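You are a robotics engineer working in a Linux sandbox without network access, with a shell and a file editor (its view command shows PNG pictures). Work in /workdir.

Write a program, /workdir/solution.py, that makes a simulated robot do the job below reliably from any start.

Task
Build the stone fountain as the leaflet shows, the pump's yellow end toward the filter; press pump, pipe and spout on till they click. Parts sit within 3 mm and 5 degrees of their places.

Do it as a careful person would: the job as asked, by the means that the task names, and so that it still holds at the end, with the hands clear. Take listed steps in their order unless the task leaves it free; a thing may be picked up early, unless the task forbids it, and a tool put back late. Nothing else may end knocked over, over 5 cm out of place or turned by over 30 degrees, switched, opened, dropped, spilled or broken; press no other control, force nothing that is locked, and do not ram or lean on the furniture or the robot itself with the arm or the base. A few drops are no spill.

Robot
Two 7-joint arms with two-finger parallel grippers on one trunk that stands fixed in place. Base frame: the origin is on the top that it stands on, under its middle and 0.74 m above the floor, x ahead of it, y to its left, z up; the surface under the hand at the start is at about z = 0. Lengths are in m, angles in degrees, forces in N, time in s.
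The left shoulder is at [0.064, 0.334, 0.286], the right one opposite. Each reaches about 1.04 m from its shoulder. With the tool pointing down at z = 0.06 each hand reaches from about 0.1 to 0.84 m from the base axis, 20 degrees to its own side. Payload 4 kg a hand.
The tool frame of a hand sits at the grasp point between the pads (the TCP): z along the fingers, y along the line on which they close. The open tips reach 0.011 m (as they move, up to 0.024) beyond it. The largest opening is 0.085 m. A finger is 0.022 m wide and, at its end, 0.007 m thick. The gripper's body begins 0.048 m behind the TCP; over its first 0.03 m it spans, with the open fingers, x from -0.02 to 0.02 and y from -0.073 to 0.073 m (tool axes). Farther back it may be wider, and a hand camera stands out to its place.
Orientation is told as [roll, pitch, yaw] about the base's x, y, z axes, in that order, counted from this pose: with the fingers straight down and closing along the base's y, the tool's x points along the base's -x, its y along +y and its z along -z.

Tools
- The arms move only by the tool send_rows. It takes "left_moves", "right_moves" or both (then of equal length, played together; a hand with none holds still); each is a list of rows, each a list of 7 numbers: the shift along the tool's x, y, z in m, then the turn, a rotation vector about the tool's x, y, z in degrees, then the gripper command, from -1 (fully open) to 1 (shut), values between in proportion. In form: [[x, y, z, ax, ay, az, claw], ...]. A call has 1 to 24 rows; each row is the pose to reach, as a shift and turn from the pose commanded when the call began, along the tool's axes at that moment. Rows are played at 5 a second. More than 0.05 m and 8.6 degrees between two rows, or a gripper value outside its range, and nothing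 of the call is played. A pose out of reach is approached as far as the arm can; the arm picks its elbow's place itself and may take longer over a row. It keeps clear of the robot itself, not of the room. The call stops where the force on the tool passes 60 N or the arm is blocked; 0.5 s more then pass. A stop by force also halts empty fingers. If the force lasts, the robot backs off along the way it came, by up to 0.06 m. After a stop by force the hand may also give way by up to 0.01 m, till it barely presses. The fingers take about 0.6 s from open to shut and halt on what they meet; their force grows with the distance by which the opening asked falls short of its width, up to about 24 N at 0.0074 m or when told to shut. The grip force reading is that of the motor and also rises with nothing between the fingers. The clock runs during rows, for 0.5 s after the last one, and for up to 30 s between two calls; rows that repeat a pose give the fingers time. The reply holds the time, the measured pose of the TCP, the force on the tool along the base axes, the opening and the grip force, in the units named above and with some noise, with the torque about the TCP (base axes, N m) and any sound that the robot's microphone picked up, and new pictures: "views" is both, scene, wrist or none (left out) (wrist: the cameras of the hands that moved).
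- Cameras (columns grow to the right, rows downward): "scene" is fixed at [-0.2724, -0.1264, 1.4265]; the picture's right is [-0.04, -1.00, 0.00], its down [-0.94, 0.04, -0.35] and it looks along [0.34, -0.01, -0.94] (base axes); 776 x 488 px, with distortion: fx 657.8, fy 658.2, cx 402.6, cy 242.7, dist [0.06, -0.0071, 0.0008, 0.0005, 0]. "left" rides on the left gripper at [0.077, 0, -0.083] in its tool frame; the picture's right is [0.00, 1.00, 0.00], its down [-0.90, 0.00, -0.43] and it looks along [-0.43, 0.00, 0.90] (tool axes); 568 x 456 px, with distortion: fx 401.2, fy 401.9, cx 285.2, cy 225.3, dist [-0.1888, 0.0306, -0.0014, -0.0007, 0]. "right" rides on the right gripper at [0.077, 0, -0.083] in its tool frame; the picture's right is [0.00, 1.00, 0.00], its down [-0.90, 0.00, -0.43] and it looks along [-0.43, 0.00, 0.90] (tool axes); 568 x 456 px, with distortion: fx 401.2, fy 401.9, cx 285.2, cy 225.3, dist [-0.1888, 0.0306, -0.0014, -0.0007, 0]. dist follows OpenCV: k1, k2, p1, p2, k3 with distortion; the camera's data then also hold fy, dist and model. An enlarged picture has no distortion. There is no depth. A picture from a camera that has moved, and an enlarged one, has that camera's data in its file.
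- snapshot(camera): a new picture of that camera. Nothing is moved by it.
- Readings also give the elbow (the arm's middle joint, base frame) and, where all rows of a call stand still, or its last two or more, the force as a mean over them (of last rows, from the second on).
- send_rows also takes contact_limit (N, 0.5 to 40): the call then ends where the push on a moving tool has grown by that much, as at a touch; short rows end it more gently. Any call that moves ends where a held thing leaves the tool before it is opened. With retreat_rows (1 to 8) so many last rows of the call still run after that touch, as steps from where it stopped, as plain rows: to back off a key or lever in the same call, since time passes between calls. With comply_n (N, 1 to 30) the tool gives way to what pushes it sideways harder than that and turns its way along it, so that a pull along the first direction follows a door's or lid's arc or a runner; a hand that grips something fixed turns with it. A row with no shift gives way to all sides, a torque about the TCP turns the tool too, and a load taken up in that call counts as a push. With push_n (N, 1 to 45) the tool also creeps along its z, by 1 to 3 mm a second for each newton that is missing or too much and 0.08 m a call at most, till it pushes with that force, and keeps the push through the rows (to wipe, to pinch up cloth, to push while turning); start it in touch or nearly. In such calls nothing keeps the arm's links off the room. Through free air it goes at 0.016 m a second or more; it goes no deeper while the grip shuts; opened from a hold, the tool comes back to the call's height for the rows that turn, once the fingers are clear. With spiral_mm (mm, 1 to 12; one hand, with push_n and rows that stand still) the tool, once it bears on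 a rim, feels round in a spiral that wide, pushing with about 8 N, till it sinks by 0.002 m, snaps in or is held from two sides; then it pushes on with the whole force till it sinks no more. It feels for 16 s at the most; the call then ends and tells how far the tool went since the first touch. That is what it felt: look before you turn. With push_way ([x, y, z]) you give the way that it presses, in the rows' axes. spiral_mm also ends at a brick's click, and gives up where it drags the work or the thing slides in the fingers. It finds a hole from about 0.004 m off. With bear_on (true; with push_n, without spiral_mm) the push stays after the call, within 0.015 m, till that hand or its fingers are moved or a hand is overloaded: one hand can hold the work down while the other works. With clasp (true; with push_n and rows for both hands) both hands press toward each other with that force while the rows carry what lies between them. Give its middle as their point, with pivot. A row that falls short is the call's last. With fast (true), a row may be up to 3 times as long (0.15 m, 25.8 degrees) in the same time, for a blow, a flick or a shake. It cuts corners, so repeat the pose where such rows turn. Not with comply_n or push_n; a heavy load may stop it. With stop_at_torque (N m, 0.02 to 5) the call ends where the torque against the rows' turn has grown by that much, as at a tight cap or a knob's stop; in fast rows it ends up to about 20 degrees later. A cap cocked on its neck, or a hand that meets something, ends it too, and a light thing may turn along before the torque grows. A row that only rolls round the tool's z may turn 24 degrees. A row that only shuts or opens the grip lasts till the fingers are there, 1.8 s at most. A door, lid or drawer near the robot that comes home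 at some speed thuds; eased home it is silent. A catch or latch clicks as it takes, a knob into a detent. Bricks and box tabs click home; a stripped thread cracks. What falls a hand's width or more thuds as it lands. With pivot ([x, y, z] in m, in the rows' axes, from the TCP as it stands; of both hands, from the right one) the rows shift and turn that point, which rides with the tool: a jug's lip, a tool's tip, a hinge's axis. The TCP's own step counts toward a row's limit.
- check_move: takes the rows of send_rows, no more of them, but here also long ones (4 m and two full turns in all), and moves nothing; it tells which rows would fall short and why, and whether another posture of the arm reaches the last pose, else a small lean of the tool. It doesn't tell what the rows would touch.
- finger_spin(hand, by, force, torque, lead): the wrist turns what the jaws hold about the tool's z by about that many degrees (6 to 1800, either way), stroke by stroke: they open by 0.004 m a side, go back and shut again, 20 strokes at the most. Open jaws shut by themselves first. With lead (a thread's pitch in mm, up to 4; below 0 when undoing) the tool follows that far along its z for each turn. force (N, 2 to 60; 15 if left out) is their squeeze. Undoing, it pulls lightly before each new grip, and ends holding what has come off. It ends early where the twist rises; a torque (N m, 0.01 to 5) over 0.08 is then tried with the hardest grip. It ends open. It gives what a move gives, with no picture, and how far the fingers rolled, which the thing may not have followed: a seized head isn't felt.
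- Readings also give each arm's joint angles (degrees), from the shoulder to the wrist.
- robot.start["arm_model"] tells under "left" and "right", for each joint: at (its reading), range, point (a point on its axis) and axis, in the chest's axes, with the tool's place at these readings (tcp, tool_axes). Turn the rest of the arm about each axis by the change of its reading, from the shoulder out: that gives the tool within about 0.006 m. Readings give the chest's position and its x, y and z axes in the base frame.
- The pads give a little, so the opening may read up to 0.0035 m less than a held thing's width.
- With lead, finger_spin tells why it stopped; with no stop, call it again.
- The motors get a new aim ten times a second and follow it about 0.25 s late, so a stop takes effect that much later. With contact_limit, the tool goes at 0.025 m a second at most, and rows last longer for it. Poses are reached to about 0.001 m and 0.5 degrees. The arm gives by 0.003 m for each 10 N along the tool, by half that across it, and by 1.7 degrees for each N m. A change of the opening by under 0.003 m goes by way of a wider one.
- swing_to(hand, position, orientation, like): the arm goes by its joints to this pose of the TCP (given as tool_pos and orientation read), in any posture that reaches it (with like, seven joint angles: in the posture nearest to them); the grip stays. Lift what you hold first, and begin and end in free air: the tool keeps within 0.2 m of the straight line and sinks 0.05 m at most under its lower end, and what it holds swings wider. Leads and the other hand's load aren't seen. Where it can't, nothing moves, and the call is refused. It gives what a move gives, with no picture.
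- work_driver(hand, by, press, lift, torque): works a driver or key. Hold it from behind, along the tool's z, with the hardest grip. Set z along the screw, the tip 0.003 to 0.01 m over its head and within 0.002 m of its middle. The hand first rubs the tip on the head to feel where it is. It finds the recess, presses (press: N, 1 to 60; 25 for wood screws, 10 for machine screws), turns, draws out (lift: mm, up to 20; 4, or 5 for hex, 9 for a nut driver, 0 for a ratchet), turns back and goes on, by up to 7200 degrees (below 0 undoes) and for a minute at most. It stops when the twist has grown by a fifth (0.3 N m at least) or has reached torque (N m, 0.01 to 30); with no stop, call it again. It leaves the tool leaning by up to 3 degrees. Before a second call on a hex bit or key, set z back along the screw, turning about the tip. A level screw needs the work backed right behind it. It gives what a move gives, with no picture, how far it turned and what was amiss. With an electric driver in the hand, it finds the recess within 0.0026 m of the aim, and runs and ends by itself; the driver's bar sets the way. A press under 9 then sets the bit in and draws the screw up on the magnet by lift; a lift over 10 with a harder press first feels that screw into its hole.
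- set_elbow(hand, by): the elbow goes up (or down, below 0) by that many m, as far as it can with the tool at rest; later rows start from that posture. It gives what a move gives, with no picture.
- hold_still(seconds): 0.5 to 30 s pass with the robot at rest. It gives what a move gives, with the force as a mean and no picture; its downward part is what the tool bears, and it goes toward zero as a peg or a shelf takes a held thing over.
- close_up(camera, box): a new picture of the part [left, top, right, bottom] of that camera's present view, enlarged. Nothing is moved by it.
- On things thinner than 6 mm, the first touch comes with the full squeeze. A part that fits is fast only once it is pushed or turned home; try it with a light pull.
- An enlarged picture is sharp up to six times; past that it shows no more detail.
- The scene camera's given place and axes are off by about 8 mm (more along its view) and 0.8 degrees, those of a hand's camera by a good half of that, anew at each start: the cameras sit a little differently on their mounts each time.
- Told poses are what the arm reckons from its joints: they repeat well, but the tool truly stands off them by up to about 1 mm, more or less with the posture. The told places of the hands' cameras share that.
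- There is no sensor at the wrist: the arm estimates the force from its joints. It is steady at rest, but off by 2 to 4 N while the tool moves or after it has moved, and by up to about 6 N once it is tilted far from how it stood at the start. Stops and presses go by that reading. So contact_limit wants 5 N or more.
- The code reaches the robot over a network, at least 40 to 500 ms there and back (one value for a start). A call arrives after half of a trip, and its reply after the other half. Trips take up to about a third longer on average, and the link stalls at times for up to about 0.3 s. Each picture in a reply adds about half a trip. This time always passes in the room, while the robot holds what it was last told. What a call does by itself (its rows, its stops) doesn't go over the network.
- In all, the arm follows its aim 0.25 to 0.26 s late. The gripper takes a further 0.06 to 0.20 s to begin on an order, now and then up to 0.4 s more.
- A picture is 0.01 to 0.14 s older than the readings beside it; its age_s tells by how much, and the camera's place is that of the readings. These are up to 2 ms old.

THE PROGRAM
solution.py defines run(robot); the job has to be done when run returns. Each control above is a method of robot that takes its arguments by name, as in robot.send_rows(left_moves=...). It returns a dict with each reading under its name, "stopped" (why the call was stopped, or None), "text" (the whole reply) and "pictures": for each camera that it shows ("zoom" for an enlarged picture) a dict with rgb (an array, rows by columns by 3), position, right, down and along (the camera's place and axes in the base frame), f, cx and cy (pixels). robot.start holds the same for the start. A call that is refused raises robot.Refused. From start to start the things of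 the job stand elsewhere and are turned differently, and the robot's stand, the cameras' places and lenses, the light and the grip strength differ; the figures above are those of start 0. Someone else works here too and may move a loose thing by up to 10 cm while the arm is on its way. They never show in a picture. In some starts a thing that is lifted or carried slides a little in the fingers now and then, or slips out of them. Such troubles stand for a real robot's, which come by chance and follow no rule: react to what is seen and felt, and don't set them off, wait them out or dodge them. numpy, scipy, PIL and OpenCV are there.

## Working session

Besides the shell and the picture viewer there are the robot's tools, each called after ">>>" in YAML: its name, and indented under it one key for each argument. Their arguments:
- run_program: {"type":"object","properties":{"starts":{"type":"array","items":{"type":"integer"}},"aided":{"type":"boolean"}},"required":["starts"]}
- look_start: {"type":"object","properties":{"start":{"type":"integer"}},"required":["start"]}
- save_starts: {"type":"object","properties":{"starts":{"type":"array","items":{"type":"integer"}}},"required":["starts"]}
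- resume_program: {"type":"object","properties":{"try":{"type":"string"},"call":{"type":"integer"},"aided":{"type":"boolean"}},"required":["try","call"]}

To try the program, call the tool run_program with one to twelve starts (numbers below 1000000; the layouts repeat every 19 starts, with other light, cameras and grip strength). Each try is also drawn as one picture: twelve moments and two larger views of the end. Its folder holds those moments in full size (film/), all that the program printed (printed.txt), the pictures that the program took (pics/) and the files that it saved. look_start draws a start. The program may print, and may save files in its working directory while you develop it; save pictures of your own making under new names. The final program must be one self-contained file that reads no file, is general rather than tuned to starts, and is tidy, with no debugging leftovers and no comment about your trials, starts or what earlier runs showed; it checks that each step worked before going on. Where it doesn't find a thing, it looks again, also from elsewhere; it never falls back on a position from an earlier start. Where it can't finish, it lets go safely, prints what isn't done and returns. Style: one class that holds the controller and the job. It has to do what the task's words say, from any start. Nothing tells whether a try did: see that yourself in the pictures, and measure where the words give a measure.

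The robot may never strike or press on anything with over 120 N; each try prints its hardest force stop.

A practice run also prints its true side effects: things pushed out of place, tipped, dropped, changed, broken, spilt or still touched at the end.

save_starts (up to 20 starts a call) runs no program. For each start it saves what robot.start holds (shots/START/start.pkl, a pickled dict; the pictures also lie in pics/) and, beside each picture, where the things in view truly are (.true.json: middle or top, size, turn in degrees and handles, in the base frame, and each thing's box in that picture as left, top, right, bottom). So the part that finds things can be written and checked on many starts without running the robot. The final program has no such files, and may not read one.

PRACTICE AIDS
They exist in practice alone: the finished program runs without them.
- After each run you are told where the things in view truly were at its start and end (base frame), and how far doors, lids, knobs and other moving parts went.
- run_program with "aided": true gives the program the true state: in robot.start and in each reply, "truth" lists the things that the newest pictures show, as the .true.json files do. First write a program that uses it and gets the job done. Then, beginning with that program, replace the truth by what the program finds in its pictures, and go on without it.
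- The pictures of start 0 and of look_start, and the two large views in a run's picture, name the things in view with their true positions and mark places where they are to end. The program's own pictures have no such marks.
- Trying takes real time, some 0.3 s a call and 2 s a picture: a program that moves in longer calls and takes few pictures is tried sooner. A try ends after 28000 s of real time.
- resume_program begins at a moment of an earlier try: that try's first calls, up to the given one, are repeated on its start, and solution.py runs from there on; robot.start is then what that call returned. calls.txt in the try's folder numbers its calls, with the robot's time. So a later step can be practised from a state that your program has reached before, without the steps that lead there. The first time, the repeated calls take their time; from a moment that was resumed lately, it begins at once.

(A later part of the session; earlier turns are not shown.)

```bash
cd /workdir && cat mk.sh && cat dev/p/1_geometry.py dev/p/2_things.py dev/p/3_arms.py
```

```text
#!/bin/bash
cd /workdir; cat dev/p/[1-9]*.py > dev/fountain.py
if [ "$1" = final ]; then cp dev/fountain.py solution.py; else cat dev/fountain.py dev/debug.py $1 > solution.py; fi
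python3 -m py_compile solution.py && wc -l dev/fountain.py
"""Builds the stone fountain: pump, filter, pipe, cover, four stones and spout, in the leaflet's order.

Things are found by their colour and measured by laying their shapes on the edges in the pictures.
Each part and its seat are measured with the camera of the hand that fits it.
Poses are 4 x 4 matrices in metres, shapes are written in millimetres, angles in degrees.
"""
from itertools import product
from types import SimpleNamespace

import cv2
import numpy as np
from numpy.linalg import inv, norm
from scipy import ndimage
from scipy.spatial import ConvexHull
from scipy.spatial.transform import Rotation

X, Y, Z = np.eye(3)
TOOL_DOWN = np.diag([-1.0, 1.0, -1.0])


# Poses

def turn(axis, degrees):
    """Rotation matrices about one axis, for one angle or an array of angles."""
    k = np.cross(np.eye(3), axis)
    a = np.radians(np.asarray(degrees, float))[..., None, None]
    return np.eye(3) + np.sin(a) * k + (1 - np.cos(a)) * (k @ k)


def pose(place=(0, 0, 0), axes=np.eye(3)):
    result = np.eye(4)
    result[:3, :3], result[:3, 3] = axes, place
    return result


def up(height):
    return pose(height * Z)


def yaws(angles):
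    return np.array([pose(axes=turn(Z, angle)) for angle in angles])


def level(frame):
    """The upright pose with the same place and heading."""
    return pose(frame[:3, 3], turn(Z, np.degrees(np.arctan2(frame[1, 0] - frame[0, 1], frame[0, 0] + frame[1, 1]))))


def nudge(change):
    """The pose for a shift (three numbers) and a rotation vector (three numbers, radians)."""
    return pose(change[:3], Rotation.from_rotvec(change[3:]).as_matrix())


def apply(frame, points):
    """Points moved by one pose, or by each of a stack of poses."""
    shift = frame[..., None, :3, 3] if frame.ndim > 2 else frame[:3, 3]
    return np.asarray(points, float) @ np.swapaxes(frame[..., :3, :3], -1, -2) + shift


def unit(vectors):
    return vectors / np.maximum(norm(vectors, axis=-1, keepdims=True), 1e-12)


def shortfall(values, wanted):
    """A cost that grows from 0 to 1 as values fall from the wanted one to nothing."""
    return np.maximum(1 - values / wanted, 0) ** 2


def cheapest(costs, count):
    """Indices of the lowest finite costs."""
    return np.argsort(costs)[:min(count, np.isfinite(costs).sum())]


def righting(directions):
    """The least rotations that turn these directions straight up."""
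    return Rotation.from_rotvec(unit(np.cross(directions, Z)) * np.arccos(directions[..., 2:].clip(-1, 1))).as_matrix()


def apart(first, second):
    """Distance and angle between poses."""
    cosine = ((first[..., :3, :3] * second[..., :3, :3]).sum((-1, -2)) - 1) / 2
    return norm(first[..., :3, 3] - second[..., :3, 3], axis=-1), np.degrees(np.arccos(np.clip(cosine, -1, 1)))


def tilt(frame):
    return np.degrees(np.arccos(np.clip(frame[..., 2, 2], -1, 1)))


# Shapes: lists of convex pieces

def solid(points, edges=True):
    """A convex piece that is in the way of hands and sight; with edges, its outline is looked for."""
    hull = ConvexHull(np.asarray(points, float) / 1000)
    return SimpleNamespace(points=hull.points[hull.vertices], planes=np.unique(hull.equations.round(6), axis=0), edges=edges)


def contour(points):
    """A mere outline that is seen from above, such as the mouth of a hole."""
    return SimpleNamespace(points=np.asarray(points, float) / 1000, planes=None, edges=True)


def rings(*profile, sides=48):
    """Points of a turned shape, from (radius, height) pairs."""
    return np.vstack([turn(Z, np.arange(sides) * 360 / sides) @ [radius, 0, height] for radius, height in profile])


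def block(low, high, bevel=0.0):
    """Points of a box with rounded edges."""
    ways = np.array([way for way in product(range(3), repeat=3) if max(way) == 2])
    corner = np.subtract(high, low) / 2 - bevel + bevel * unit(ways)
    return (np.add(low, high) / 2 + np.array(list(product((-1, 1), repeat=3)))[:, None] * corner).reshape(-1, 3)


def basin_shape():
    shape = [contour(rings((108, 30), (110, 55), (110, 60.4), (107.9, 64), sides=72)), solid(rings((100, 0), (100, 13.5)), False)]
    section = np.array([(88, 0, 14), (103, 0, 14), (111, 0, 64), (96, 0, 64)])
    for angle in range(0, 360, 20):
        shape.append(solid(np.vstack([section @ turn(Z, angle), section @ turn(Z, angle + 20)]), False))
    for near, far, top in ((-26.8, 26.8, 22), (27.9, 55.3, 26)):
        walls = (near, -21.8, near + 3, 21.8), (far - 3, -21.8, far, 21.8), (near, -21.8, far, -18.8), (near, 18.8, far, 21.8)
        shape += [solid(block((x0, y0, 14), (x1, y1, top))) for x0, y0, x1, y1 in walls]
    return shape


def cover_shape():
    holes = np.vstack([rings((58, 4), sides=12), rings((78, 4), sides=18)])
    return [solid(rings((96, 0), (96, 4), sides=96)), solid(rings((16, 4), (16, 19)), False), contour(rings((16, 19))),
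            contour(rings((6.7, 19)))] + [contour(hole + rings((2, 0), sides=16)) for hole in holes]


def stone_shape(half_length, half_width, height, bevel, waves):
    """A bevelled oval with a hole; waves gives the cosine and sine terms of its uneven radius, in per cent."""
    angles = np.radians(np.arange(0, 360, 7.5))
    radius = 1 + sum(c * np.cos(k * angles) + s * np.sin(k * angles) for k, (c, s) in enumerate(waves, 1)) / 100
    edge = rings((1, 0)) * radius[:, None] * [half_length, half_width, 0]
    levels = (0.88, 0), (1, bevel), (1, height - bevel), (0.88, height)
    return [solid(np.vstack([edge * scale + z * Z for scale, z in levels])), contour(rings((6.9, height - 0.5)))]


# Colours: ranges of log(red / green), log(blue / green) and log(green), counted from the table's own

TABLE = (-0.12, -0.045, -1.1), (0.07, 0.09, 0.5)
TEAL = (-0.6, -0.3, -1.5), (0.03, -0.045, 0.8)
DARK = (0.1, -0.45, -3.0), (0.45, -0.04, -0.1)
PALE = (0.12, -0.42, -0.25), (0.45, -0.1, 2.0)
RED = (0.5, -0.8, -1.8), (1.4, -0.25, 0.5)
GREEN = (-0.15, -1.1, -1.2), (0.3, -0.36, 0.8)
COPPER = (0.38, -1.5, -2.5), (1.6, -0.25, 1.2)
WOOD = (0.33, -1.1, -1.0), (0.75, -0.42, 0.8)
YELLOW = (0.15, -2.5, -1.5), (0.8, -0.45, 1.0)


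def thing(shape, *colours, alike=1, **more):
    """A thing with its foot at the origin; it looks the same in `alike` turns about its upright axis."""
    points = np.vstack([piece.points for piece in shape])
    solids = [piece.points for piece in shape if piece.planes is not None]
    random = np.random.default_rng(0)
    sizes = np.array([ConvexHull(corners).area for corners in solids])
    inside = np.array([random.dirichlet([0.4] * 3) @ random.choice(solids[k], 3)
                       for k in random.choice(len(solids), 90, p=sizes / sizes.sum())])
    return SimpleNamespace(shape=shape, colours=colours, alike=alike, points=points, hull=points[ConvexHull(points).vertices],
                           inside=inside, middle=(points.min(0) + points.max(0)) / 2, **more)


def hold(point, width, sink, across=Y):
    """The fingers close on a point where a part is `width` wide, and reach `sink` further down; across None is any way round."""
    return SimpleNamespace(point=np.divide(point, 1000), width=width / 1000, sink=sink / 1000, across=across)


def part(shape, *colours, onto, seat, entry, holds, leans, lying=(), yaw=0, alike=1, heavy=False, clicks=False, reversible=False):
    """A thing that is built in.

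    It ends at `seat`, turned by `yaw`, in the frame of the thing `onto`, and is guided over the last `entry` mm.
    `leans` are the least, the best and the greatest lean of the hand that puts it in.
    `lying` are the turns (axis, angle) in which it comes to rest when it has fallen over.
    """
    return thing(shape, *colours, alike=alike, onto=onto, seat=pose(np.divide(seat, 1000), turn(Z, yaw)), entry=entry / 1000,
                 holds=holds, leans=leans, attitudes=[np.eye(3)] + [turn(*each) for each in lying],
                 squeeze=0.008 if heavy else 0.004, clicks=clicks, reversible=reversible)


def stone(shape, colour, height, yaw, grip, leans):
    return part(shape, colour, onto='pipe', seat=(0, 0, height), entry=119 - height, yaw=yaw, holds=[grip], leans=leans,
                lying=[(Y, 180)], heavy=True)


SIDES = [(X, 90), (X, -90), (Y, 90), (Y, -90)]
PARTS = {
    'pump': part([solid(block((-23, -18, 0), (20, 18, 31), 3)), solid(block((18, -18, 0), (23, 18, 31), 2.4)),
                  solid(rings((4.5, 30), (4.5, 40), (3.5, 41), sides=24))], DARK, YELLOW,
                 onto='basin', seat=(0, 0, 14), entry=8, holds=[hold((0, 0, 22), 36, 11), hold((0, 0, 22), 46, 11, X)],
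                 leans=(-20, 22, 45), lying=SIDES + [(X, 180)], clicks=True),
    'filter': part([solid(block((-10, -18, 0), (10, 18, 32), 1.5))], PALE, alike=2,
                   onto='basin', seat=(41.6, 0, 14), entry=12, leans=(-20, 22, 45), lying=SIDES, reversible=True,
                   holds=[hold((0, 0, 25), 36, 10), hold((0, 0, 20), 20, 10, X), hold((0, 0, 16), 32, 10, Z)]),
    'pipe': part([solid(rings((6, 0), (6, 119))), contour(rings((5, 119)))], COPPER, alike=24,
                 onto='pump', seat=(0, 0, 31), entry=10, holds=[hold((0, 0, 107), 12, 13, None), hold((0, 0, 72), 12, 13, None)],
                 leans=(-50, 15, 35), lying=[(Y, 90)], clicks=True, reversible=True),
    'cover': part(cover_shape(), DARK, alike=6,
                  onto='pipe', seat=(0, 0, 7), entry=112, holds=[hold((0, 0, 14), 32, 8, None)], leans=(27, 36, 48), heavy=True),
    'black stone': stone(stone_shape(53.05, 28.9, 23, 6.9, [(-0.64, -2.3), (0, -0.29), (-0.44, -1.48), (-2.33, 0.1), (1.06, 0.59)]),
                         DARK, 26, 0, hold((4, 0, 12), 57, 9), (27, 36, 48)),
    'red stone': stone(stone_shape(43.7, 26.55, 21.3, 5.5, [(0.23, -0.66), (0, 0.35), (0.03, -1.79), (-2.49, -0.12), (-0.71, 1.49)]),
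                       RED, 49, 25, hold((0, 0, 11), 52, 8), (17, 30, 50)),
    'green stone': stone(stone_shape(34.55, 23.75, 19.7, 5.1, [(0.53, -1.01), (0, 0.13), (2.92, -0.13), (-2.21, 0), (0.29, -0.29)]),
                         GREEN, 70.3, -20, hold((-3, 0, 11), 46.6, 8), (0, 25, 50)),
    'white stone': stone(stone_shape(26.55, 20.3, 18, 5.2, [(0.13, 0.37), (0, 0.14), (1.77, 2.11), (-2.32, 0), (0.83, -0.2)]),
                         PALE, 90, 10, hold((0, 0, 10), 39.7, 7), (0, 25, 50)),
    'spout': part([solid(rings((8.5, 0), (8.5, 15))), solid(rings((8.5, 13), (13.3, 17.2), (14.5, 23.2))), contour(rings((13, 23.2)))],
                  COPPER, alike=24, onto='pipe', seat=(0, 0, 109), entry=10, leans=(-30, 15, 45), lying=[(Y, 75), (Y, 180)],
                  holds=[hold((0, 0, 21), 29, 11, None), hold((0, 0, 7), 17, 3, None)], clicks=True),
}
BOARD = np.array([(-210, -96, 0), (210, -96, 0), (210, 57, 265), (-210, 57, 265)])
THINGS = {
    'basin': thing(basin_shape(), TEAL),
    'stand': thing([solid(rings((30, 0), (30, 12))), solid(rings((4.5, 12), (4.5, 30)), False)], WOOD, alike=24),
    **PARTS,
    'leaflet': thing([contour(BOARD), solid(np.vstack([BOARD, BOARD * [1, 0, 1] + 97 * Y]), False)]),
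}
ROOM = {
    'wall': thing([solid(block((0, -1500, 0), (300, 1500, 1500)), False)]),
    'side': thing([solid(block((-100, -500, 0), (1000, 0, 1000)), False)]),
    'unseen': thing([solid(block((150, -900, 0), (900, 900, 200)), False), solid(block((480, -900, 0), (900, 900, 265)), False)]),
    'mast': thing([solid(rings((50, 0), (50, 50), (42, 88), sides=16), False), solid(block((-120, -26, 88), (72, 26, 104)), False),
                   solid(block((-300, -20, 100), (15, 20, 800)), False), solid(block((-300, -120, 650), (-30, 120, 900)), False)]),
}
THINGS.update(ROOM)


def clearance(shape, centres, radii):
    """How far balls are from a shape, up to 0.05 m."""
    result, radii = np.full(centres.shape[:-1], 0.05), np.broadcast_to(radii, centres.shape[:-1])
    solids = [piece for piece in shape if piece.planes is not None]
    corners = np.vstack([piece.points for piece in solids])
    near = np.maximum(corners.min(0) - centres, centres - corners.max(0)).max(-1) < radii + 0.05
    centres = centres[near]
    distance = np.min([(centres @ piece.planes[:, :3].T + piece.planes[:, 3]).max(1) for piece in solids], 0)
    result[near] = np.minimum(distance - radii[near], 0.05)
    return result


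# Arms and hands

OPEN = 0.085
PLAY = 0.014   # how much wider than a part the fingers open beside it
HOVER = 0.07   # the height above a grip from which a hand looks and comes down
ANY_LEAN = -45, 15, 70
# Joint angles in which a hand's camera overlooks its own side, the middle, the near edge and the outer edge of the table.
LOOKOUTS = np.array([(-28.0, -25, 0, 100, -15, 84, 50), (35, -15, 0, 95, 0, 75, 30), (45, -12, 0, 108, 0, 80, 0),
                     (-15, -19, 0, 112, 5, 88, -100)])
PARKED = LOOKOUTS[0]
# Balls round an upright arm: link, height above the table, radius.
ARM_BALLS = [(0, 0.03, 0.05), (0, 0.1, 0.05), (0, 0.18, 0.058), (1, 0.286, 0.08), (1, 0.4, 0.06), (1, 0.5, 0.052),
             (2, 0.6, 0.06), (3, 0.706, 0.08), (3, 0.82, 0.055), (4, 0.915, 0.045), (5, 1.021, 0.068), (5, 1.1, 0.048)]


def tip_reach(width):
    """How far the finger tips reach beyond the tool's point at this opening."""
    return np.sqrt(0.0572 ** 2 - (width / 2 - 0.0059) ** 2) - 0.0329


def hand_balls(width):
    """Balls (x, y, z, radius) round the fingers, the gripper's body and its cameras, in the tool's frame."""
    tip, half = 1000 * tip_reach(width), 500 * width
    finger = (-7, 3.5, 4, 4), (7, 3.5, 4, 4), (-4, 6.5, 14, 7.5), (4, 6.5, 14, 7.5), (0, 10, 32, 14), (0, 15, 50, 18)
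    balls = [(x, side * (half + y), tip - z, radius) for side in (-1, 1) for x, y, z, radius in finger]
    balls += [(0, y, -75, 18) for y in (-55, 55)] + [(0, y, -69, 21) for y in (-22, 0, 22)]
    balls += [(0, 0, -115, 40), (0, 0, -160, 43), (82, 0, -95, 20), (60, 0, -115, 12), (55, -28, -155, 24), (55, 28, -155, 24)]
    return np.array(balls) / 1000


def finger_shape(width):
    tip, half = 1000 * tip_reach(width), 500 * width
    finger = [block((-12, half, tip - 40), (12, half + 14, tip + 1)), block((-18, half + 2, tip - 75), (18, half + 32, tip - 26))]
    return [solid(points * [1, side, 1], False) for points in finger for side in (-1, 1)]


def pad_shape():
    """The rubber pads of the open fingers."""
    corner = rings((5, 0), sides=24)[:, [0, 2, 1]]
    face = np.vstack([corner + [-5.93, 0, 5.9], corner + [5.93, 0, 5.9], [(-10.93, 0, -26.5), (10.93, 0, -26.5)]])
    return [solid(np.vstack([face + side * 42.72 * Y, face + side * 44.23 * Y])) for side in (-1, 1)]


def lean_of(tool):
    """How far the fingers lean from straight down toward the camera's side."""
    return np.degrees(np.arctan2(tool[..., 2, 0], -tool[..., 2, 2]))


def awkwardness(tools, leans):
    """The cost of holding the hand in these poses, given its least, best and greatest lean."""
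    (least, best, most), lean, roll = leans, lean_of(tools), np.abs(tools[..., 2, 1])
    excess = np.abs(lean - lean.clip(least, most))
    cost = 2 * ((lean - best) / np.where(lean > best, most - best, best - least)) ** 2 + excess / 2 + 8 * roll
    return np.where((excess < 15) & (roll < 0.72), cost, np.inf)


def above(tools, height):
    """Tool poses drawn back from these, as steeply as the plane of the pads allows."""
    result = tools.copy()
    result[..., :3, 3] += height * unit(Z - tools[..., :3, 1] * tools[..., 2:3, 1])
    return result


def grips(item, place, frame):
    """Tool poses that take a part by one of its holds, where it lies, and touch it nowhere else."""
    point, points, tip, found = apply(frame, place.point), apply(frame, item.points), tip_reach(place.width), []
    sink = min(place.sink, point[2] - points[:, 2].min() - 0.0022)
    ways = turn(Z, np.arange(0, 360, 15)) @ Y if place.across is None else np.array([place.across, -place.across])
    for closing, lean in product(ways @ frame[:3, :3].T, range(-41, 72, 7)):
        down = unit(closing * closing[2] - Z)
        axes = np.column_stack([np.cross(closing, down), closing, down]) @ turn(Y, lean)
        sine, cosine = np.sin(np.radians(lean)), np.cos(np.radians(lean))
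        aside = -0.007 * sine
        depth = min(0.005 + (sink - 0.005 - (0.006 - abs(aside)) * abs(sine)) / cosine, 0.016)
        tool = pose(point - axes @ [aside, 0, tip - depth], axes)
        x, y, z = ((points - tool[:3, 3]) @ axes).T
        if not ((np.abs(x) < 0.011) & (z < tip - 0.002) & (np.abs(y) > place.width / 2 + 0.002) | (np.abs(x) < 0.026) & (z < -0.043)).any():
            found.append(tool)
    return np.reshape(found, (-1, 4, 4))


def link_frames(arm, joints):
    """How each of the seven links has moved from the upright posture: (postures, 7, 4, 4)."""
    joints = np.atleast_2d(joints)
    frames, frame = [], np.eye(4)
    for k in range(7):
        step = np.tile(np.eye(4), (len(joints), 1, 1))
        step[:, :3, :3] = turn(arm.axes[k], joints[:, k])
        step[:, :3, 3] = arm.points[k] - step[:, :3, :3] @ arm.points[k]
        frame = frame @ step
        frames.append(frame)
    return np.stack(frames, 1)


def tool_poses(arm, joints):
    return link_frames(arm, joints)[:, 6] @ arm.tool


def upright_arm(model, chest):
    """The joints' axes and the tool's pose with all joints at zero."""
    arm = SimpleNamespace(axes=unit(np.array(model['axis'])), points=np.add(model['point'], chest), limits=np.array(model['range']))
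    frames = link_frames(arm, -np.array(model['at']))[0]
    arm.tool = frames[6] @ pose(np.add(model['tcp'], chest), Rotation.from_matrix(np.transpose(model['tool_axes'])).as_matrix())
    arm.axes = np.einsum('kij,kj->ki', frames[:, :3, :3], arm.axes)
    arm.points = np.array([apply(frame, point) for frame, point in zip(frames, arm.points)])
    return arm


def joint_room(arm, joints):
    return np.minimum(joints - arm.limits[:, 0], arm.limits[:, 1] - joints).min(-1)


def follow(arm, joints, targets, rounds=4):
    """Least joint motion onto the target poses; returns the joints and whether each got there."""
    joints = np.array(joints, float)
    for _ in range(rounds + 1):
        frames = link_frames(arm, joints)
        tool = frames[:, 6] @ arm.tool
        twist = Rotation.from_matrix(targets[..., :3, :3] @ np.swapaxes(tool[:, :3, :3], 1, 2)).as_rotvec()
        miss = np.hstack([targets[..., :3, 3] - tool[:, :3, 3], 0.3 * twist])
        axes = np.einsum('nkij,kj->nki', frames[..., :3, :3], arm.axes)
        points = np.einsum('nkij,kj->nki', frames[..., :3, :3], arm.points) + frames[..., :3, 3]
        rates = np.concatenate([np.cross(axes, tool[:, None, :3, 3] - points), 0.3 * axes], 2)
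        step = rates @ np.linalg.solve(np.swapaxes(rates, 1, 2) @ rates + 1e-4 * np.eye(6), miss[..., None])
        joints += np.clip(np.degrees(step[..., 0]), -12, 12)
    return joints, norm(miss, axis=1) < 0.001


def route(arm, start, goal, lifts, straight, bow):
    """Postures from one to another between which the hand's tilt changes evenly.

    The tool rises by `lifts` at the two ends; its curved path is pulled straight by a share and pushed aside by `bow`.
    """
    shares = np.linspace(0, 1, int(np.abs(goal - start).max() / 60) + 2 + (norm(bow) > 0.03))[:, None]
    joints = start + shares * (goal - start)
    tools = tool_poses(arm, joints)
    even = tools[0] + shares[..., None] * (tools[-1] - tools[0])
    tools[:, :3, :3] = righting(np.einsum('nij,nj->ni', tools[:, :3, :3], unit(even[:, 2, :3]))) @ tools[:, :3, :3]
    tools[:, :3, 3] += [straight, straight, 1] * (even - tools)[:, :3, 3] + np.sin(np.pi * shares) * bow
    tools[:, 2, 3] += np.linspace(*lifts, len(shares))
    between = follow(arm, joints, tools, 8)[0].clip(arm.limits[:, 0] + 4, arm.limits[:, 1] - 4)
    return np.array([start, *between[int(lifts[0] == 0):len(between) - int(lifts[1] == 0)], goal])


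def postures(arm, targets, swivels=(-50, -25, 0, 25, 50)):
    """Postures inside the joint ranges for many tool poses: (index of the pose, joints)."""
    index = np.repeat(np.arange(len(targets)), len(swivels))
    swivel = np.radians(np.tile(swivels, len(targets)))[:, None]
    upper, fore = arm.points[3, 2] - arm.points[1, 2], arm.points[5, 2] - arm.points[3, 2]
    shoulder = np.append(arm.points[0, :2], arm.points[1, 2])
    reach = apply(targets[index], [[0, 0, arm.points[5, 2] - arm.tool[2, 3]]])[:, 0] - shoulder
    far = norm(reach, axis=1, keepdims=True)
    along = (upper ** 2 - fore ** 2 + far ** 2) / (2 * far)
    side = unit(np.cross(Z, reach))
    outward = np.cross(unit(reach), side) * np.cos(swivel) + side * np.sin(swivel)
    elbow = unit(reach) * along + outward * np.sqrt(np.maximum(upper ** 2 - along ** 2, 0))
    axes, angles = np.eye(3), []
    for direction in (elbow, reach - elbow, targets[index, :3, 2]):
        local = np.einsum('...ji,...j->...i', axes, unit(direction))
        angles += [np.degrees(np.arctan2(local[:, 1], local[:, 0])), np.degrees(np.arccos(np.clip(local[:, 2], -1, 1)))]
        axes = axes @ turn(Z, angles[-2]) @ turn(Y, angles[-1])
    rest = np.swapaxes(axes, 1, 2) @ targets[index, :3, :3] @ arm.tool[:3, :3].T
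    joints = np.stack(angles + [np.degrees(np.arctan2(rest[:, 1, 0], rest[:, 0, 0]))], 1)
    joints = np.vstack([joints, joints * [1, 1, 1, 1, 1, -1, 1] + [0, 0, 0, 0, 180, 0, 180]])
    joints = np.vstack([joints, joints * [1, -1, 1, 1, 1, 1, 1] + [180, 0, 180, 0, 0, 0, 0]])
    joints = ((joints + 180) % 360 - 180) * np.sign(arm.axes.sum(1))
    keep = np.tile(np.abs(along[:, 0]) < upper - 0.002, 4) & (joint_room(arm, joints) > 2) & (np.abs(joints[:, 2]) < 130)
    index, joints = np.tile(index, 4)[keep], joints[keep]
    if len(index):
        joints, there = follow(arm, joints, targets[index], 3)
        index, joints = index[there], joints[there]
    return index, joints
```

```bash
cd /workdir && ls dev/p && cat dev/p/4_*.py dev/p/5_*.py
```

```text
1_geometry.py
2_things.py
3_arms.py
4_pictures.py
5_find.py
6_motion.py
7_look.py
8_job.py
# Pictures

def camera_pose(picture):
    axes = np.transpose([picture['right'], picture['down'], picture['along']])
    return pose(picture['position'], Rotation.from_matrix(axes).as_matrix())


def project(view, points):
    local = apply(inv(view.pose), points)
    return local[..., :2] / np.maximum(local[..., 2:], 1e-3) * view.f + view.centre


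def ground(view, pixels, height):
    """Where the sight lines through these pixels come down to a height."""
    rays = np.column_stack([(pixels - view.centre) / view.f, np.ones(len(pixels))]) @ view.pose[:3, :3].T
    return view.pose[:3, 3] + rays * ((height - view.pose[2, 3]) / np.minimum(rays[:, 2], -0.05))[:, None]


def crosses(planes, eye, points, beyond=False):
    """Whether the sight lines from the eye to the points (or on past them) cut a convex piece."""
    slope = (points - eye) @ planes[:, :3].T
    at = -(planes[:, :3] @ eye + planes[:, 3]) / np.where(slope == 0, 1e-12, slope)
    enter = np.where(slope < 0, at, 0).max(1)
    leave = np.where(slope >= 0, at, np.inf).min(1)
    return (enter < leave) & (beyond | (enter < 0.995))


def passes(eye, points, centres, radii):
    """For each point and ball, whether the sight line from the eye to the point cuts the ball."""
    rays = points - eye
    share = np.clip(rays @ (centres - eye).T / (rays ** 2).sum(1, keepdims=True), 0, 1)
    return norm(eye + share[..., None] * rays[:, None] - centres, axis=2) < radii


def in_picture(view, points):
    pixels = project(view, points)
    return ((pixels > 3) & (pixels < np.array(view.rgb.shape[1::-1]) - 4)).all(1)


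def visible(view, points, own=None):
    """Which points are in the picture and hidden neither by the arms nor by another shape than their own."""
    eye = view.pose[:3, 3]
    seen = in_picture(view, points) & ~passes(eye, points, *view.balls).any(1)
    for shape, frame in view.hiding:
        if shape is not own:
            corners = apply(frame, np.vstack([piece.points for piece in shape]))
            middle = corners.mean(0, keepdims=True)
            near = seen & passes(eye, points, middle, norm(corners - middle, axis=1).max())[:, 0]
            if near.any():
                lines = apply(inv(frame), eye), apply(inv(frame), points[near])
                seen[near] = ~np.any([crosses(piece.planes, *lines) for piece in shape if piece.planes is not None], 0)
    return seen


def at_points(view, image, points):
    columns, rows = np.rint(project(view, points)).astype(int).T
    return image[rows.clip(0, image.shape[0] - 1), columns.clip(0, image.shape[1] - 1)]


def coloured(view, *colours):
    return np.any([cv2.inRange(view.tint, low, high) for low, high in colours], 0)


def outline(shape, frame, view, count=200):
    """Points on the edges that the view shows of a shape, and their outward normals in the picture."""
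    loops = []
    for number, piece in enumerate(shape):
        if piece.edges:
            pixels = project(view, apply(frame, piece.points))
            order = cv2.convexHull(pixels.astype(np.float32), returnPoints=False)[:, 0]
            order = np.append(order, order[0])
            sides = np.diff(pixels[order], axis=0)
            loops.append((number, piece.points[order], sides, np.append(0, norm(sides, axis=1).cumsum())))
    spacing = np.clip(sum(run[-1] for *_, run in loops) / count, 2, 6)
    found = []
    for number, corners, sides, run in loops:
        at = np.arange(spacing / 2, min(run[-1], 20000), spacing)
        found.append(np.column_stack([*(np.interp(at, run, values) for values in corners.T),
                                      unit(sides[np.searchsorted(run, at) - 1, ::-1] * [1, -1]), np.full(len(at), number)]))
    points, normals, owner = np.hsplit(np.vstack(found), [3, 5])
    owner, camera = owner[:, 0].astype(int), inv(frame) @ view.pose
    outside = points + 0.0007 * normals @ camera[:3, :2].T
    bare = np.array([piece.planes is None for piece in shape])[owner]
    seen = visible(view, apply(frame, outside), shape) & ~(bare & (points[:, 2] > camera[2, 3]))
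    for number, piece in enumerate(shape):
        test = seen & ~bare & (owner != number)
        if piece.planes is not None and test.any():
            seen[test] = ~crosses(piece.planes, camera[:3, 3], outside[test], piece.edges)
    return apply(frame, points[seen]), normals[seen]


def edge_strength(view, pixels, normals, span):
    """Relative contrast across the outline at each offset from -span to span pixels."""
    offsets = np.arange(-span - 1, span + 2)[None, :, None]
    colours = 0
    for side in (-2, 0, 2):
        at = (pixels + side * normals[:, ::-1] * [1, -1])[:, None] + offsets * normals[:, None]
        colours += cv2.remap(view.rgb, at.astype(np.float32), None, cv2.INTER_LINEAR, borderMode=cv2.BORDER_REPLICATE) / 3
    change = (colours[:, 2:] - colours[:, :-2]) / (ndimage.uniform_filter1d(colours[:, 1:-1], 11, axis=1) + 10)
    grey = change.mean(2, keepdims=True)
    return np.sqrt(grey[..., 0] ** 2 + 4 * ((change - grey) ** 2).sum(2))


def peaks(strength, expected, width):
    """For each profile, the offset of the best edge near the expected one, and how clear it is."""
    span = strength.shape[1] // 2
    before, here, after = strength[:, :-2], strength[:, 1:-1], strength[:, 2:]
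    offset = np.arange(1 - span, span) + np.clip(0.5 * (after - before) / np.maximum(2 * here - before - after, 1e-6), -0.5, 0.5)
    clear = np.where((here >= before) & (here > after), here ** 2 / (here ** 2 + 0.15 ** 2), 0)
    best = np.arange(len(here)), (clear * np.exp(-0.5 * ((offset - expected[:, None]) / width) ** 2)).argmax(1)
    return offset[best], clear[best]


def sensitivities(view, points, normals, about):
    """How many pixels each outline point moves outward for each of the six small motions of a frame."""
    local = apply(inv(view.pose), points)
    pull = np.column_stack([normals, -(normals * local[:, :2]).sum(1) / local[:, 2]]) * view.f / local[:, 2:]
    pull = pull @ view.pose[:3, :3].T
    return np.hstack([pull @ about[:3, :3], np.cross(points - about[:3, 3], pull) @ about[:3, :3]])


def coarse_fit(rates, strength, change, width):
    """The motion that lays most of the outline on edges, by ever finer random samples."""
    random = np.random.default_rng(0)
    span, normal = strength.shape[1] // 2, rates.T @ rates / len(rates)
    clear = strength ** 2 / (strength ** 2 + 0.15 ** 2) * (strength == ndimage.maximum_filter1d(strength, 3, axis=1))
    best = change[None]
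    while True:
        scatter = np.linalg.cholesky(inv(3 * normal / width ** 2 + np.eye(6)))
        samples = np.vstack([best, random.choice(best, 1200) + 1.3 * random.normal(size=(1200, 6)) @ scatter.T])
        blur = max(width / 3, 1.2)
        near = np.max([ndimage.maximum_filter1d(clear, 2 * round(k * blur) + 1, axis=1) * np.exp(-k * k / 2)
                       for k in (0, 0.5, 1, 1.5, 2)], 0)
        at = np.rint((samples - change) @ rates.T).astype(int) + span
        score = np.pad(near, ((0, 0), (1, 1)))[np.arange(len(rates)), np.clip(at + 1, 0, 2 * span + 2)].mean(1)
        best = samples[np.argsort(0.004 * (samples ** 2).sum(1) - score)[:25]]
        width /= 2
        if width < 1.5:
            return best[0]


def fit(shape, guess, views, about, spread):
    """Lays a shape on the edges in the views; returns its pose and the share of its outline that was found.

    spread is how far the guess may be off, in mm and degrees, along and about the axes of the frame `about`.
    """
    scale = np.multiply(spread, np.repeat([0.001, np.pi / 180], 3))
    change, local = np.zeros(6), inv(about) @ guess
    for doubt in (1, 0.35, 0, 0, 0):
        centre = about @ nudge(change * scale)
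        edges = [(view, *outline(shape, centre @ local, view)) for view in views]
        edges = [edge for edge in edges if len(edge[1]) > 10]
        if not edges:
            return guess, 0.0
        rates = np.vstack([sensitivities(*edge, pose(centre[:3, 3], about[:3, :3])) for edge in edges]) * scale
        width = doubt * np.sqrt((rates ** 2).sum(1).mean())
        strength = np.vstack([edge_strength(view, project(view, points), normals, int(np.clip(3.5 * width, 8, 120)))
                              for view, points, normals in edges])
        if doubt:
            change = coarse_fit(rates, strength, change, 1.5 * width)
            continue
        step = np.zeros(6)
        for _ in range(4):
            offset, clear = peaks(strength, rates @ step, 1.5)
            weight = clear * np.exp(-0.5 * ((offset - rates @ step) / 1.5) ** 2)
            pull = rates.T * weight * 80 * len(edges) / len(rates)
            step = np.linalg.solve(pull @ rates + np.eye(6), pull @ offset - change)
        change = change + step
    return about @ nudge(change * scale) @ local, weight.mean()


# Finding things

# How far (mm along x, y, z and degrees about them) a thing that rests on the table may be from a guess.
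RESTING = 4, 4, 0.7, 0.3, 0.3, 7


def patches(view, colours):
    """Convex outlines of the picture's patches in these colours."""
    mask = cv2.morphologyEx(coloured(view, *colours).astype(np.uint8), cv2.MORPH_OPEN, np.ones((3, 3)))
    borders = cv2.findContours(cv2.morphologyEx(mask, cv2.MORPH_CLOSE, np.ones((5, 5))), cv2.RETR_EXTERNAL, cv2.CHAIN_APPROX_SIMPLE)[0]
    return [cv2.convexHull(border)[:, 0] for border in borders if cv2.contourArea(border) > 25]


def match_patch(item, view, patch, attitudes, floor):
    """Poses, one for each attitude, of a thing that rests at a height and fills a patch; and how far their outlines miss it."""
    ways = rings((1, 0), sides=16)[:, :2]
    wanted = (patch @ ways.T).max(0)
    frames = np.array([pose(axes=axes) for axes in attitudes])
    frames[:, 2, 3] = floor - apply(frames, item.hull)[..., 2].min(1)
    pixels = np.tile(wanted @ ways / 8, (len(frames), 1))
    for _ in range(3):
        frames[:, :3, 3] = ground(view, pixels, frames[:, 2, 3])
        miss = wanted - (project(view, apply(frames, item.hull)) @ ways.T).max(1)
        pixels += miss @ ways / 8
    return frames, np.abs(miss).mean(1) / wanted.mean()


def in_sight(view, item, frame):
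    return visible(view, apply(frame, item.inside), item.shape).mean() > 0.6


def colour_share(view, item, frame):
    """How much of a thing at this pose shows its own colours, each in its place."""
    points = apply(frame, item.inside)
    seen = visible(view, points, item.shape)
    share = (at_points(view, coloured(view, *item.colours), points) & seen).sum() / max(seen.sum(), 10)
    if YELLOW in item.colours:
        yellow = at_points(view, ndimage.binary_dilation(coloured(view, YELLOW)), apply(frame, item.hull * 0.93))
        share *= 1 if item.hull[yellow, 0].sum() > 0 else 0.3
    return share


def measure(item, views, guesses, spread):
    """The pose of a thing near one of the guesses, and how well edges and colours bear it out."""
    fits = [fit(item.shape, guess, views, pose(apply(guess, item.inside).mean(0)), spread) for guess in guesses]
    return best_of((frame, support * min(1, np.mean([colour_share(view, item, frame) for view in views]) / 0.55)) for frame, support in fits)


def slid(item, known, frame):
    """A known pose, shifted and turned on its support as little as it takes to match a measured one."""
    frames = frame @ like_turns(item)
    moved = level(frames[apart(frames, known)[1].argmin()] @ inv(known)) @ known
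    return pose((apply(frame, item.middle) - apply(moved, item.middle)) * [1, 1, 0]) @ moved


def like_turns(item):
    return yaws(np.arange(item.alike) * 360 / item.alike)


def upended(item, frame):
    """The pose in which a part's main body fills the same space the other way up."""
    return frame @ pose(item.shape[0].points[:, 2].max() * Z, turn(Y, 180))


def best_of(fits):
    return max(fits, key=lambda each: each[1], default=(None, 0.0))


def half_hidden_turns(name):
    """Turns of a thing that only its finer features tell apart."""
    angles = {'basin': range(0, 360, 15), 'cover': range(0, 60, 10)}.get(name, (0, 180) if THINGS[name].alike == 1 else (0,))
    return yaws(angles)


def likeness(item, frames, view, image, blur):
    """For many poses, how well the silhouette lies on contrasts and the body on the thing's colour, the image's last channel."""
    def look_up(pixels):
        return cv2.remap(image, pixels.reshape(len(frames), -1, 2).astype(np.float32), None, cv2.INTER_LINEAR,
                         borderMode=cv2.BORDER_REPLICATE)

    pixels = project(view, apply(frames, item.hull[::len(item.hull) // 45]))
    corners = np.take_along_axis(pixels, (pixels @ rings((1, 0), sides=16)[:, :2].T).argmax(1)[..., None], 1)[:, None]
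    sides = np.roll(corners, -1, 2) - corners
    points = corners + np.array([0.1, 0.37, 0.63, 0.9])[:, None, None] * sides
    across = unit(sides[..., ::-1] * [1, -1]) * (blur + 0.5)
    step = look_up(points - across) - look_up(points + across)
    contrast = step[..., :3] ** 2 @ [4, 4, 1]
    weight = np.tile(np.sqrt(norm(sides[:, 0], axis=2)) + 1e-6, 4)
    edge = np.average(contrast / (contrast + 0.2 ** 2) + step[..., 3], 1, weight)
    return (edge + 0.3) * look_up(project(view, apply(frames, item.inside[:30])))[..., 3].mean(1)


def tumbled(item, views, places):
    """The likeliest poses, in any attitude, of a part whose middle is near one of these places, by ever finer random samples."""
    random, count = np.random.default_rng(0), 9000
    frames = np.tile(np.eye(4), (count, 1, 1))
    frames[:, :3, :3] = turn(Z, random.uniform(0, 360, count)) @ random.choice(item.attitudes, count)
    frames[:, :3, 3] = random.choice(places, count)
    size = norm(item.hull - item.middle, axis=1).mean()
    for scatter, keep in zip(np.geomspace(0.006, 0.0007, 12), np.geomspace(150, 10, 12).astype(int)):
        brood = np.repeat(frames, max(1500 // len(frames), 1), 0)
        steps = random.normal(0, scatter, (len(brood), 6)) * random.random((len(brood), 1))
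        brood[:, :3, 3] += steps[:, :3] * [1, 1, 2]
        brood[:, :3, :3] = Rotation.from_rotvec(2 * steps[:, 3:] / size).as_matrix() @ brood[:, :3, :3]
        score = 0
        for view in views:
            blur = 0.7 * scatter * view.f / norm(view.pose[:3, 3] - places.mean(0))
            image = cv2.GaussianBlur(np.dstack([view.tint, coloured(view, *item.colours)]).astype(np.float32), (0, 0), blur)
            score += likeness(item, brood @ pose(-item.middle), view, image, blur).reshape(len(frames), -1)
        frames = brood.reshape(len(frames), -1, 4, 4)[np.arange(len(frames)), score.argmax(1)][np.argsort(-score.max(1))[:keep]]
    return frames @ pose(-item.middle)


def find_fallen(name, views, spot):
    """The pose and score of a part that lies somehow near a spot."""
    item, loose = PARTS[name], (2, 2, 3, 5, 5, 4)
    places = np.random.default_rng(0).uniform((-0.11, -0.11, 0.004), (0.11, 0.11, 0.17), (150000, 3)) + spot * [1, 1, 0]
    for view in views:
        places = places[at_points(view, ndimage.binary_closing(coloured(view, *item.colours), iterations=3), places)]
    if not len(places):
        return None, 0.0
    frame, _ = measure(item, views, tumbled(item, views, places)[:6], loose)
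    guesses = np.vstack([each @ half_hidden_turns(name) for each in (frame, upended(item, frame))])
    frame, score = measure(item, views, guesses, loose)
    if item.reversible and tilt(frame) > 90:
        frame = upended(item, frame)
    if item.alike > 6:
        frame = frame @ yaws([np.degrees(np.arctan2(-frame[2, 1], -frame[2, 0]))])[0]
    return frame, score


def find_leaflet(views):
    """The pose of the leaflet, whose pale board faces the robot, or None."""
    shares = np.linspace(0.02, 0.98, 25)[:, None]
    slope = unit(BOARD[3] - BOARD[0])
    sides = (BOARD[0], BOARD[1], slope), (BOARD[0], BOARD[3], X), (BOARD[1], BOARD[2], -X)
    inner, outer = (np.vstack([a + shares * (b - a) + offset * inward for a, b, inward in sides]) / 1000 for offset in (6, -7))
    frames = np.array([pose((x, y, 0), turn(Z, yaw)) for x, y, yaw in
                       product(np.arange(0.35, 0.85, 0.008), np.arange(-0.5, 0.3, 0.008), range(-102, -77, 4))])
    score = 0
    for view in views:
        pale = np.pad(ndimage.binary_closing(coloured(view, PALE), iterations=2)[1:-1, 1:-1], 1)
        hits = at_points(view, pale, apply(frames, inner).reshape(-1, 3)) & ~at_points(view, pale, apply(frames, outer).reshape(-1, 3))
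        hits = (hits & in_picture(view, apply(frames, outer).reshape(-1, 3))).reshape(len(frames), 3, -1).mean(2)
        score = np.maximum(score, hits)
    best = (score[:, 0] * (0.3 + score[:, 1] + score[:, 2])).argmax()
    return frames[best] if score[best, 0] > 0.4 and score[best, 1:].max() > 0.2 else None
```

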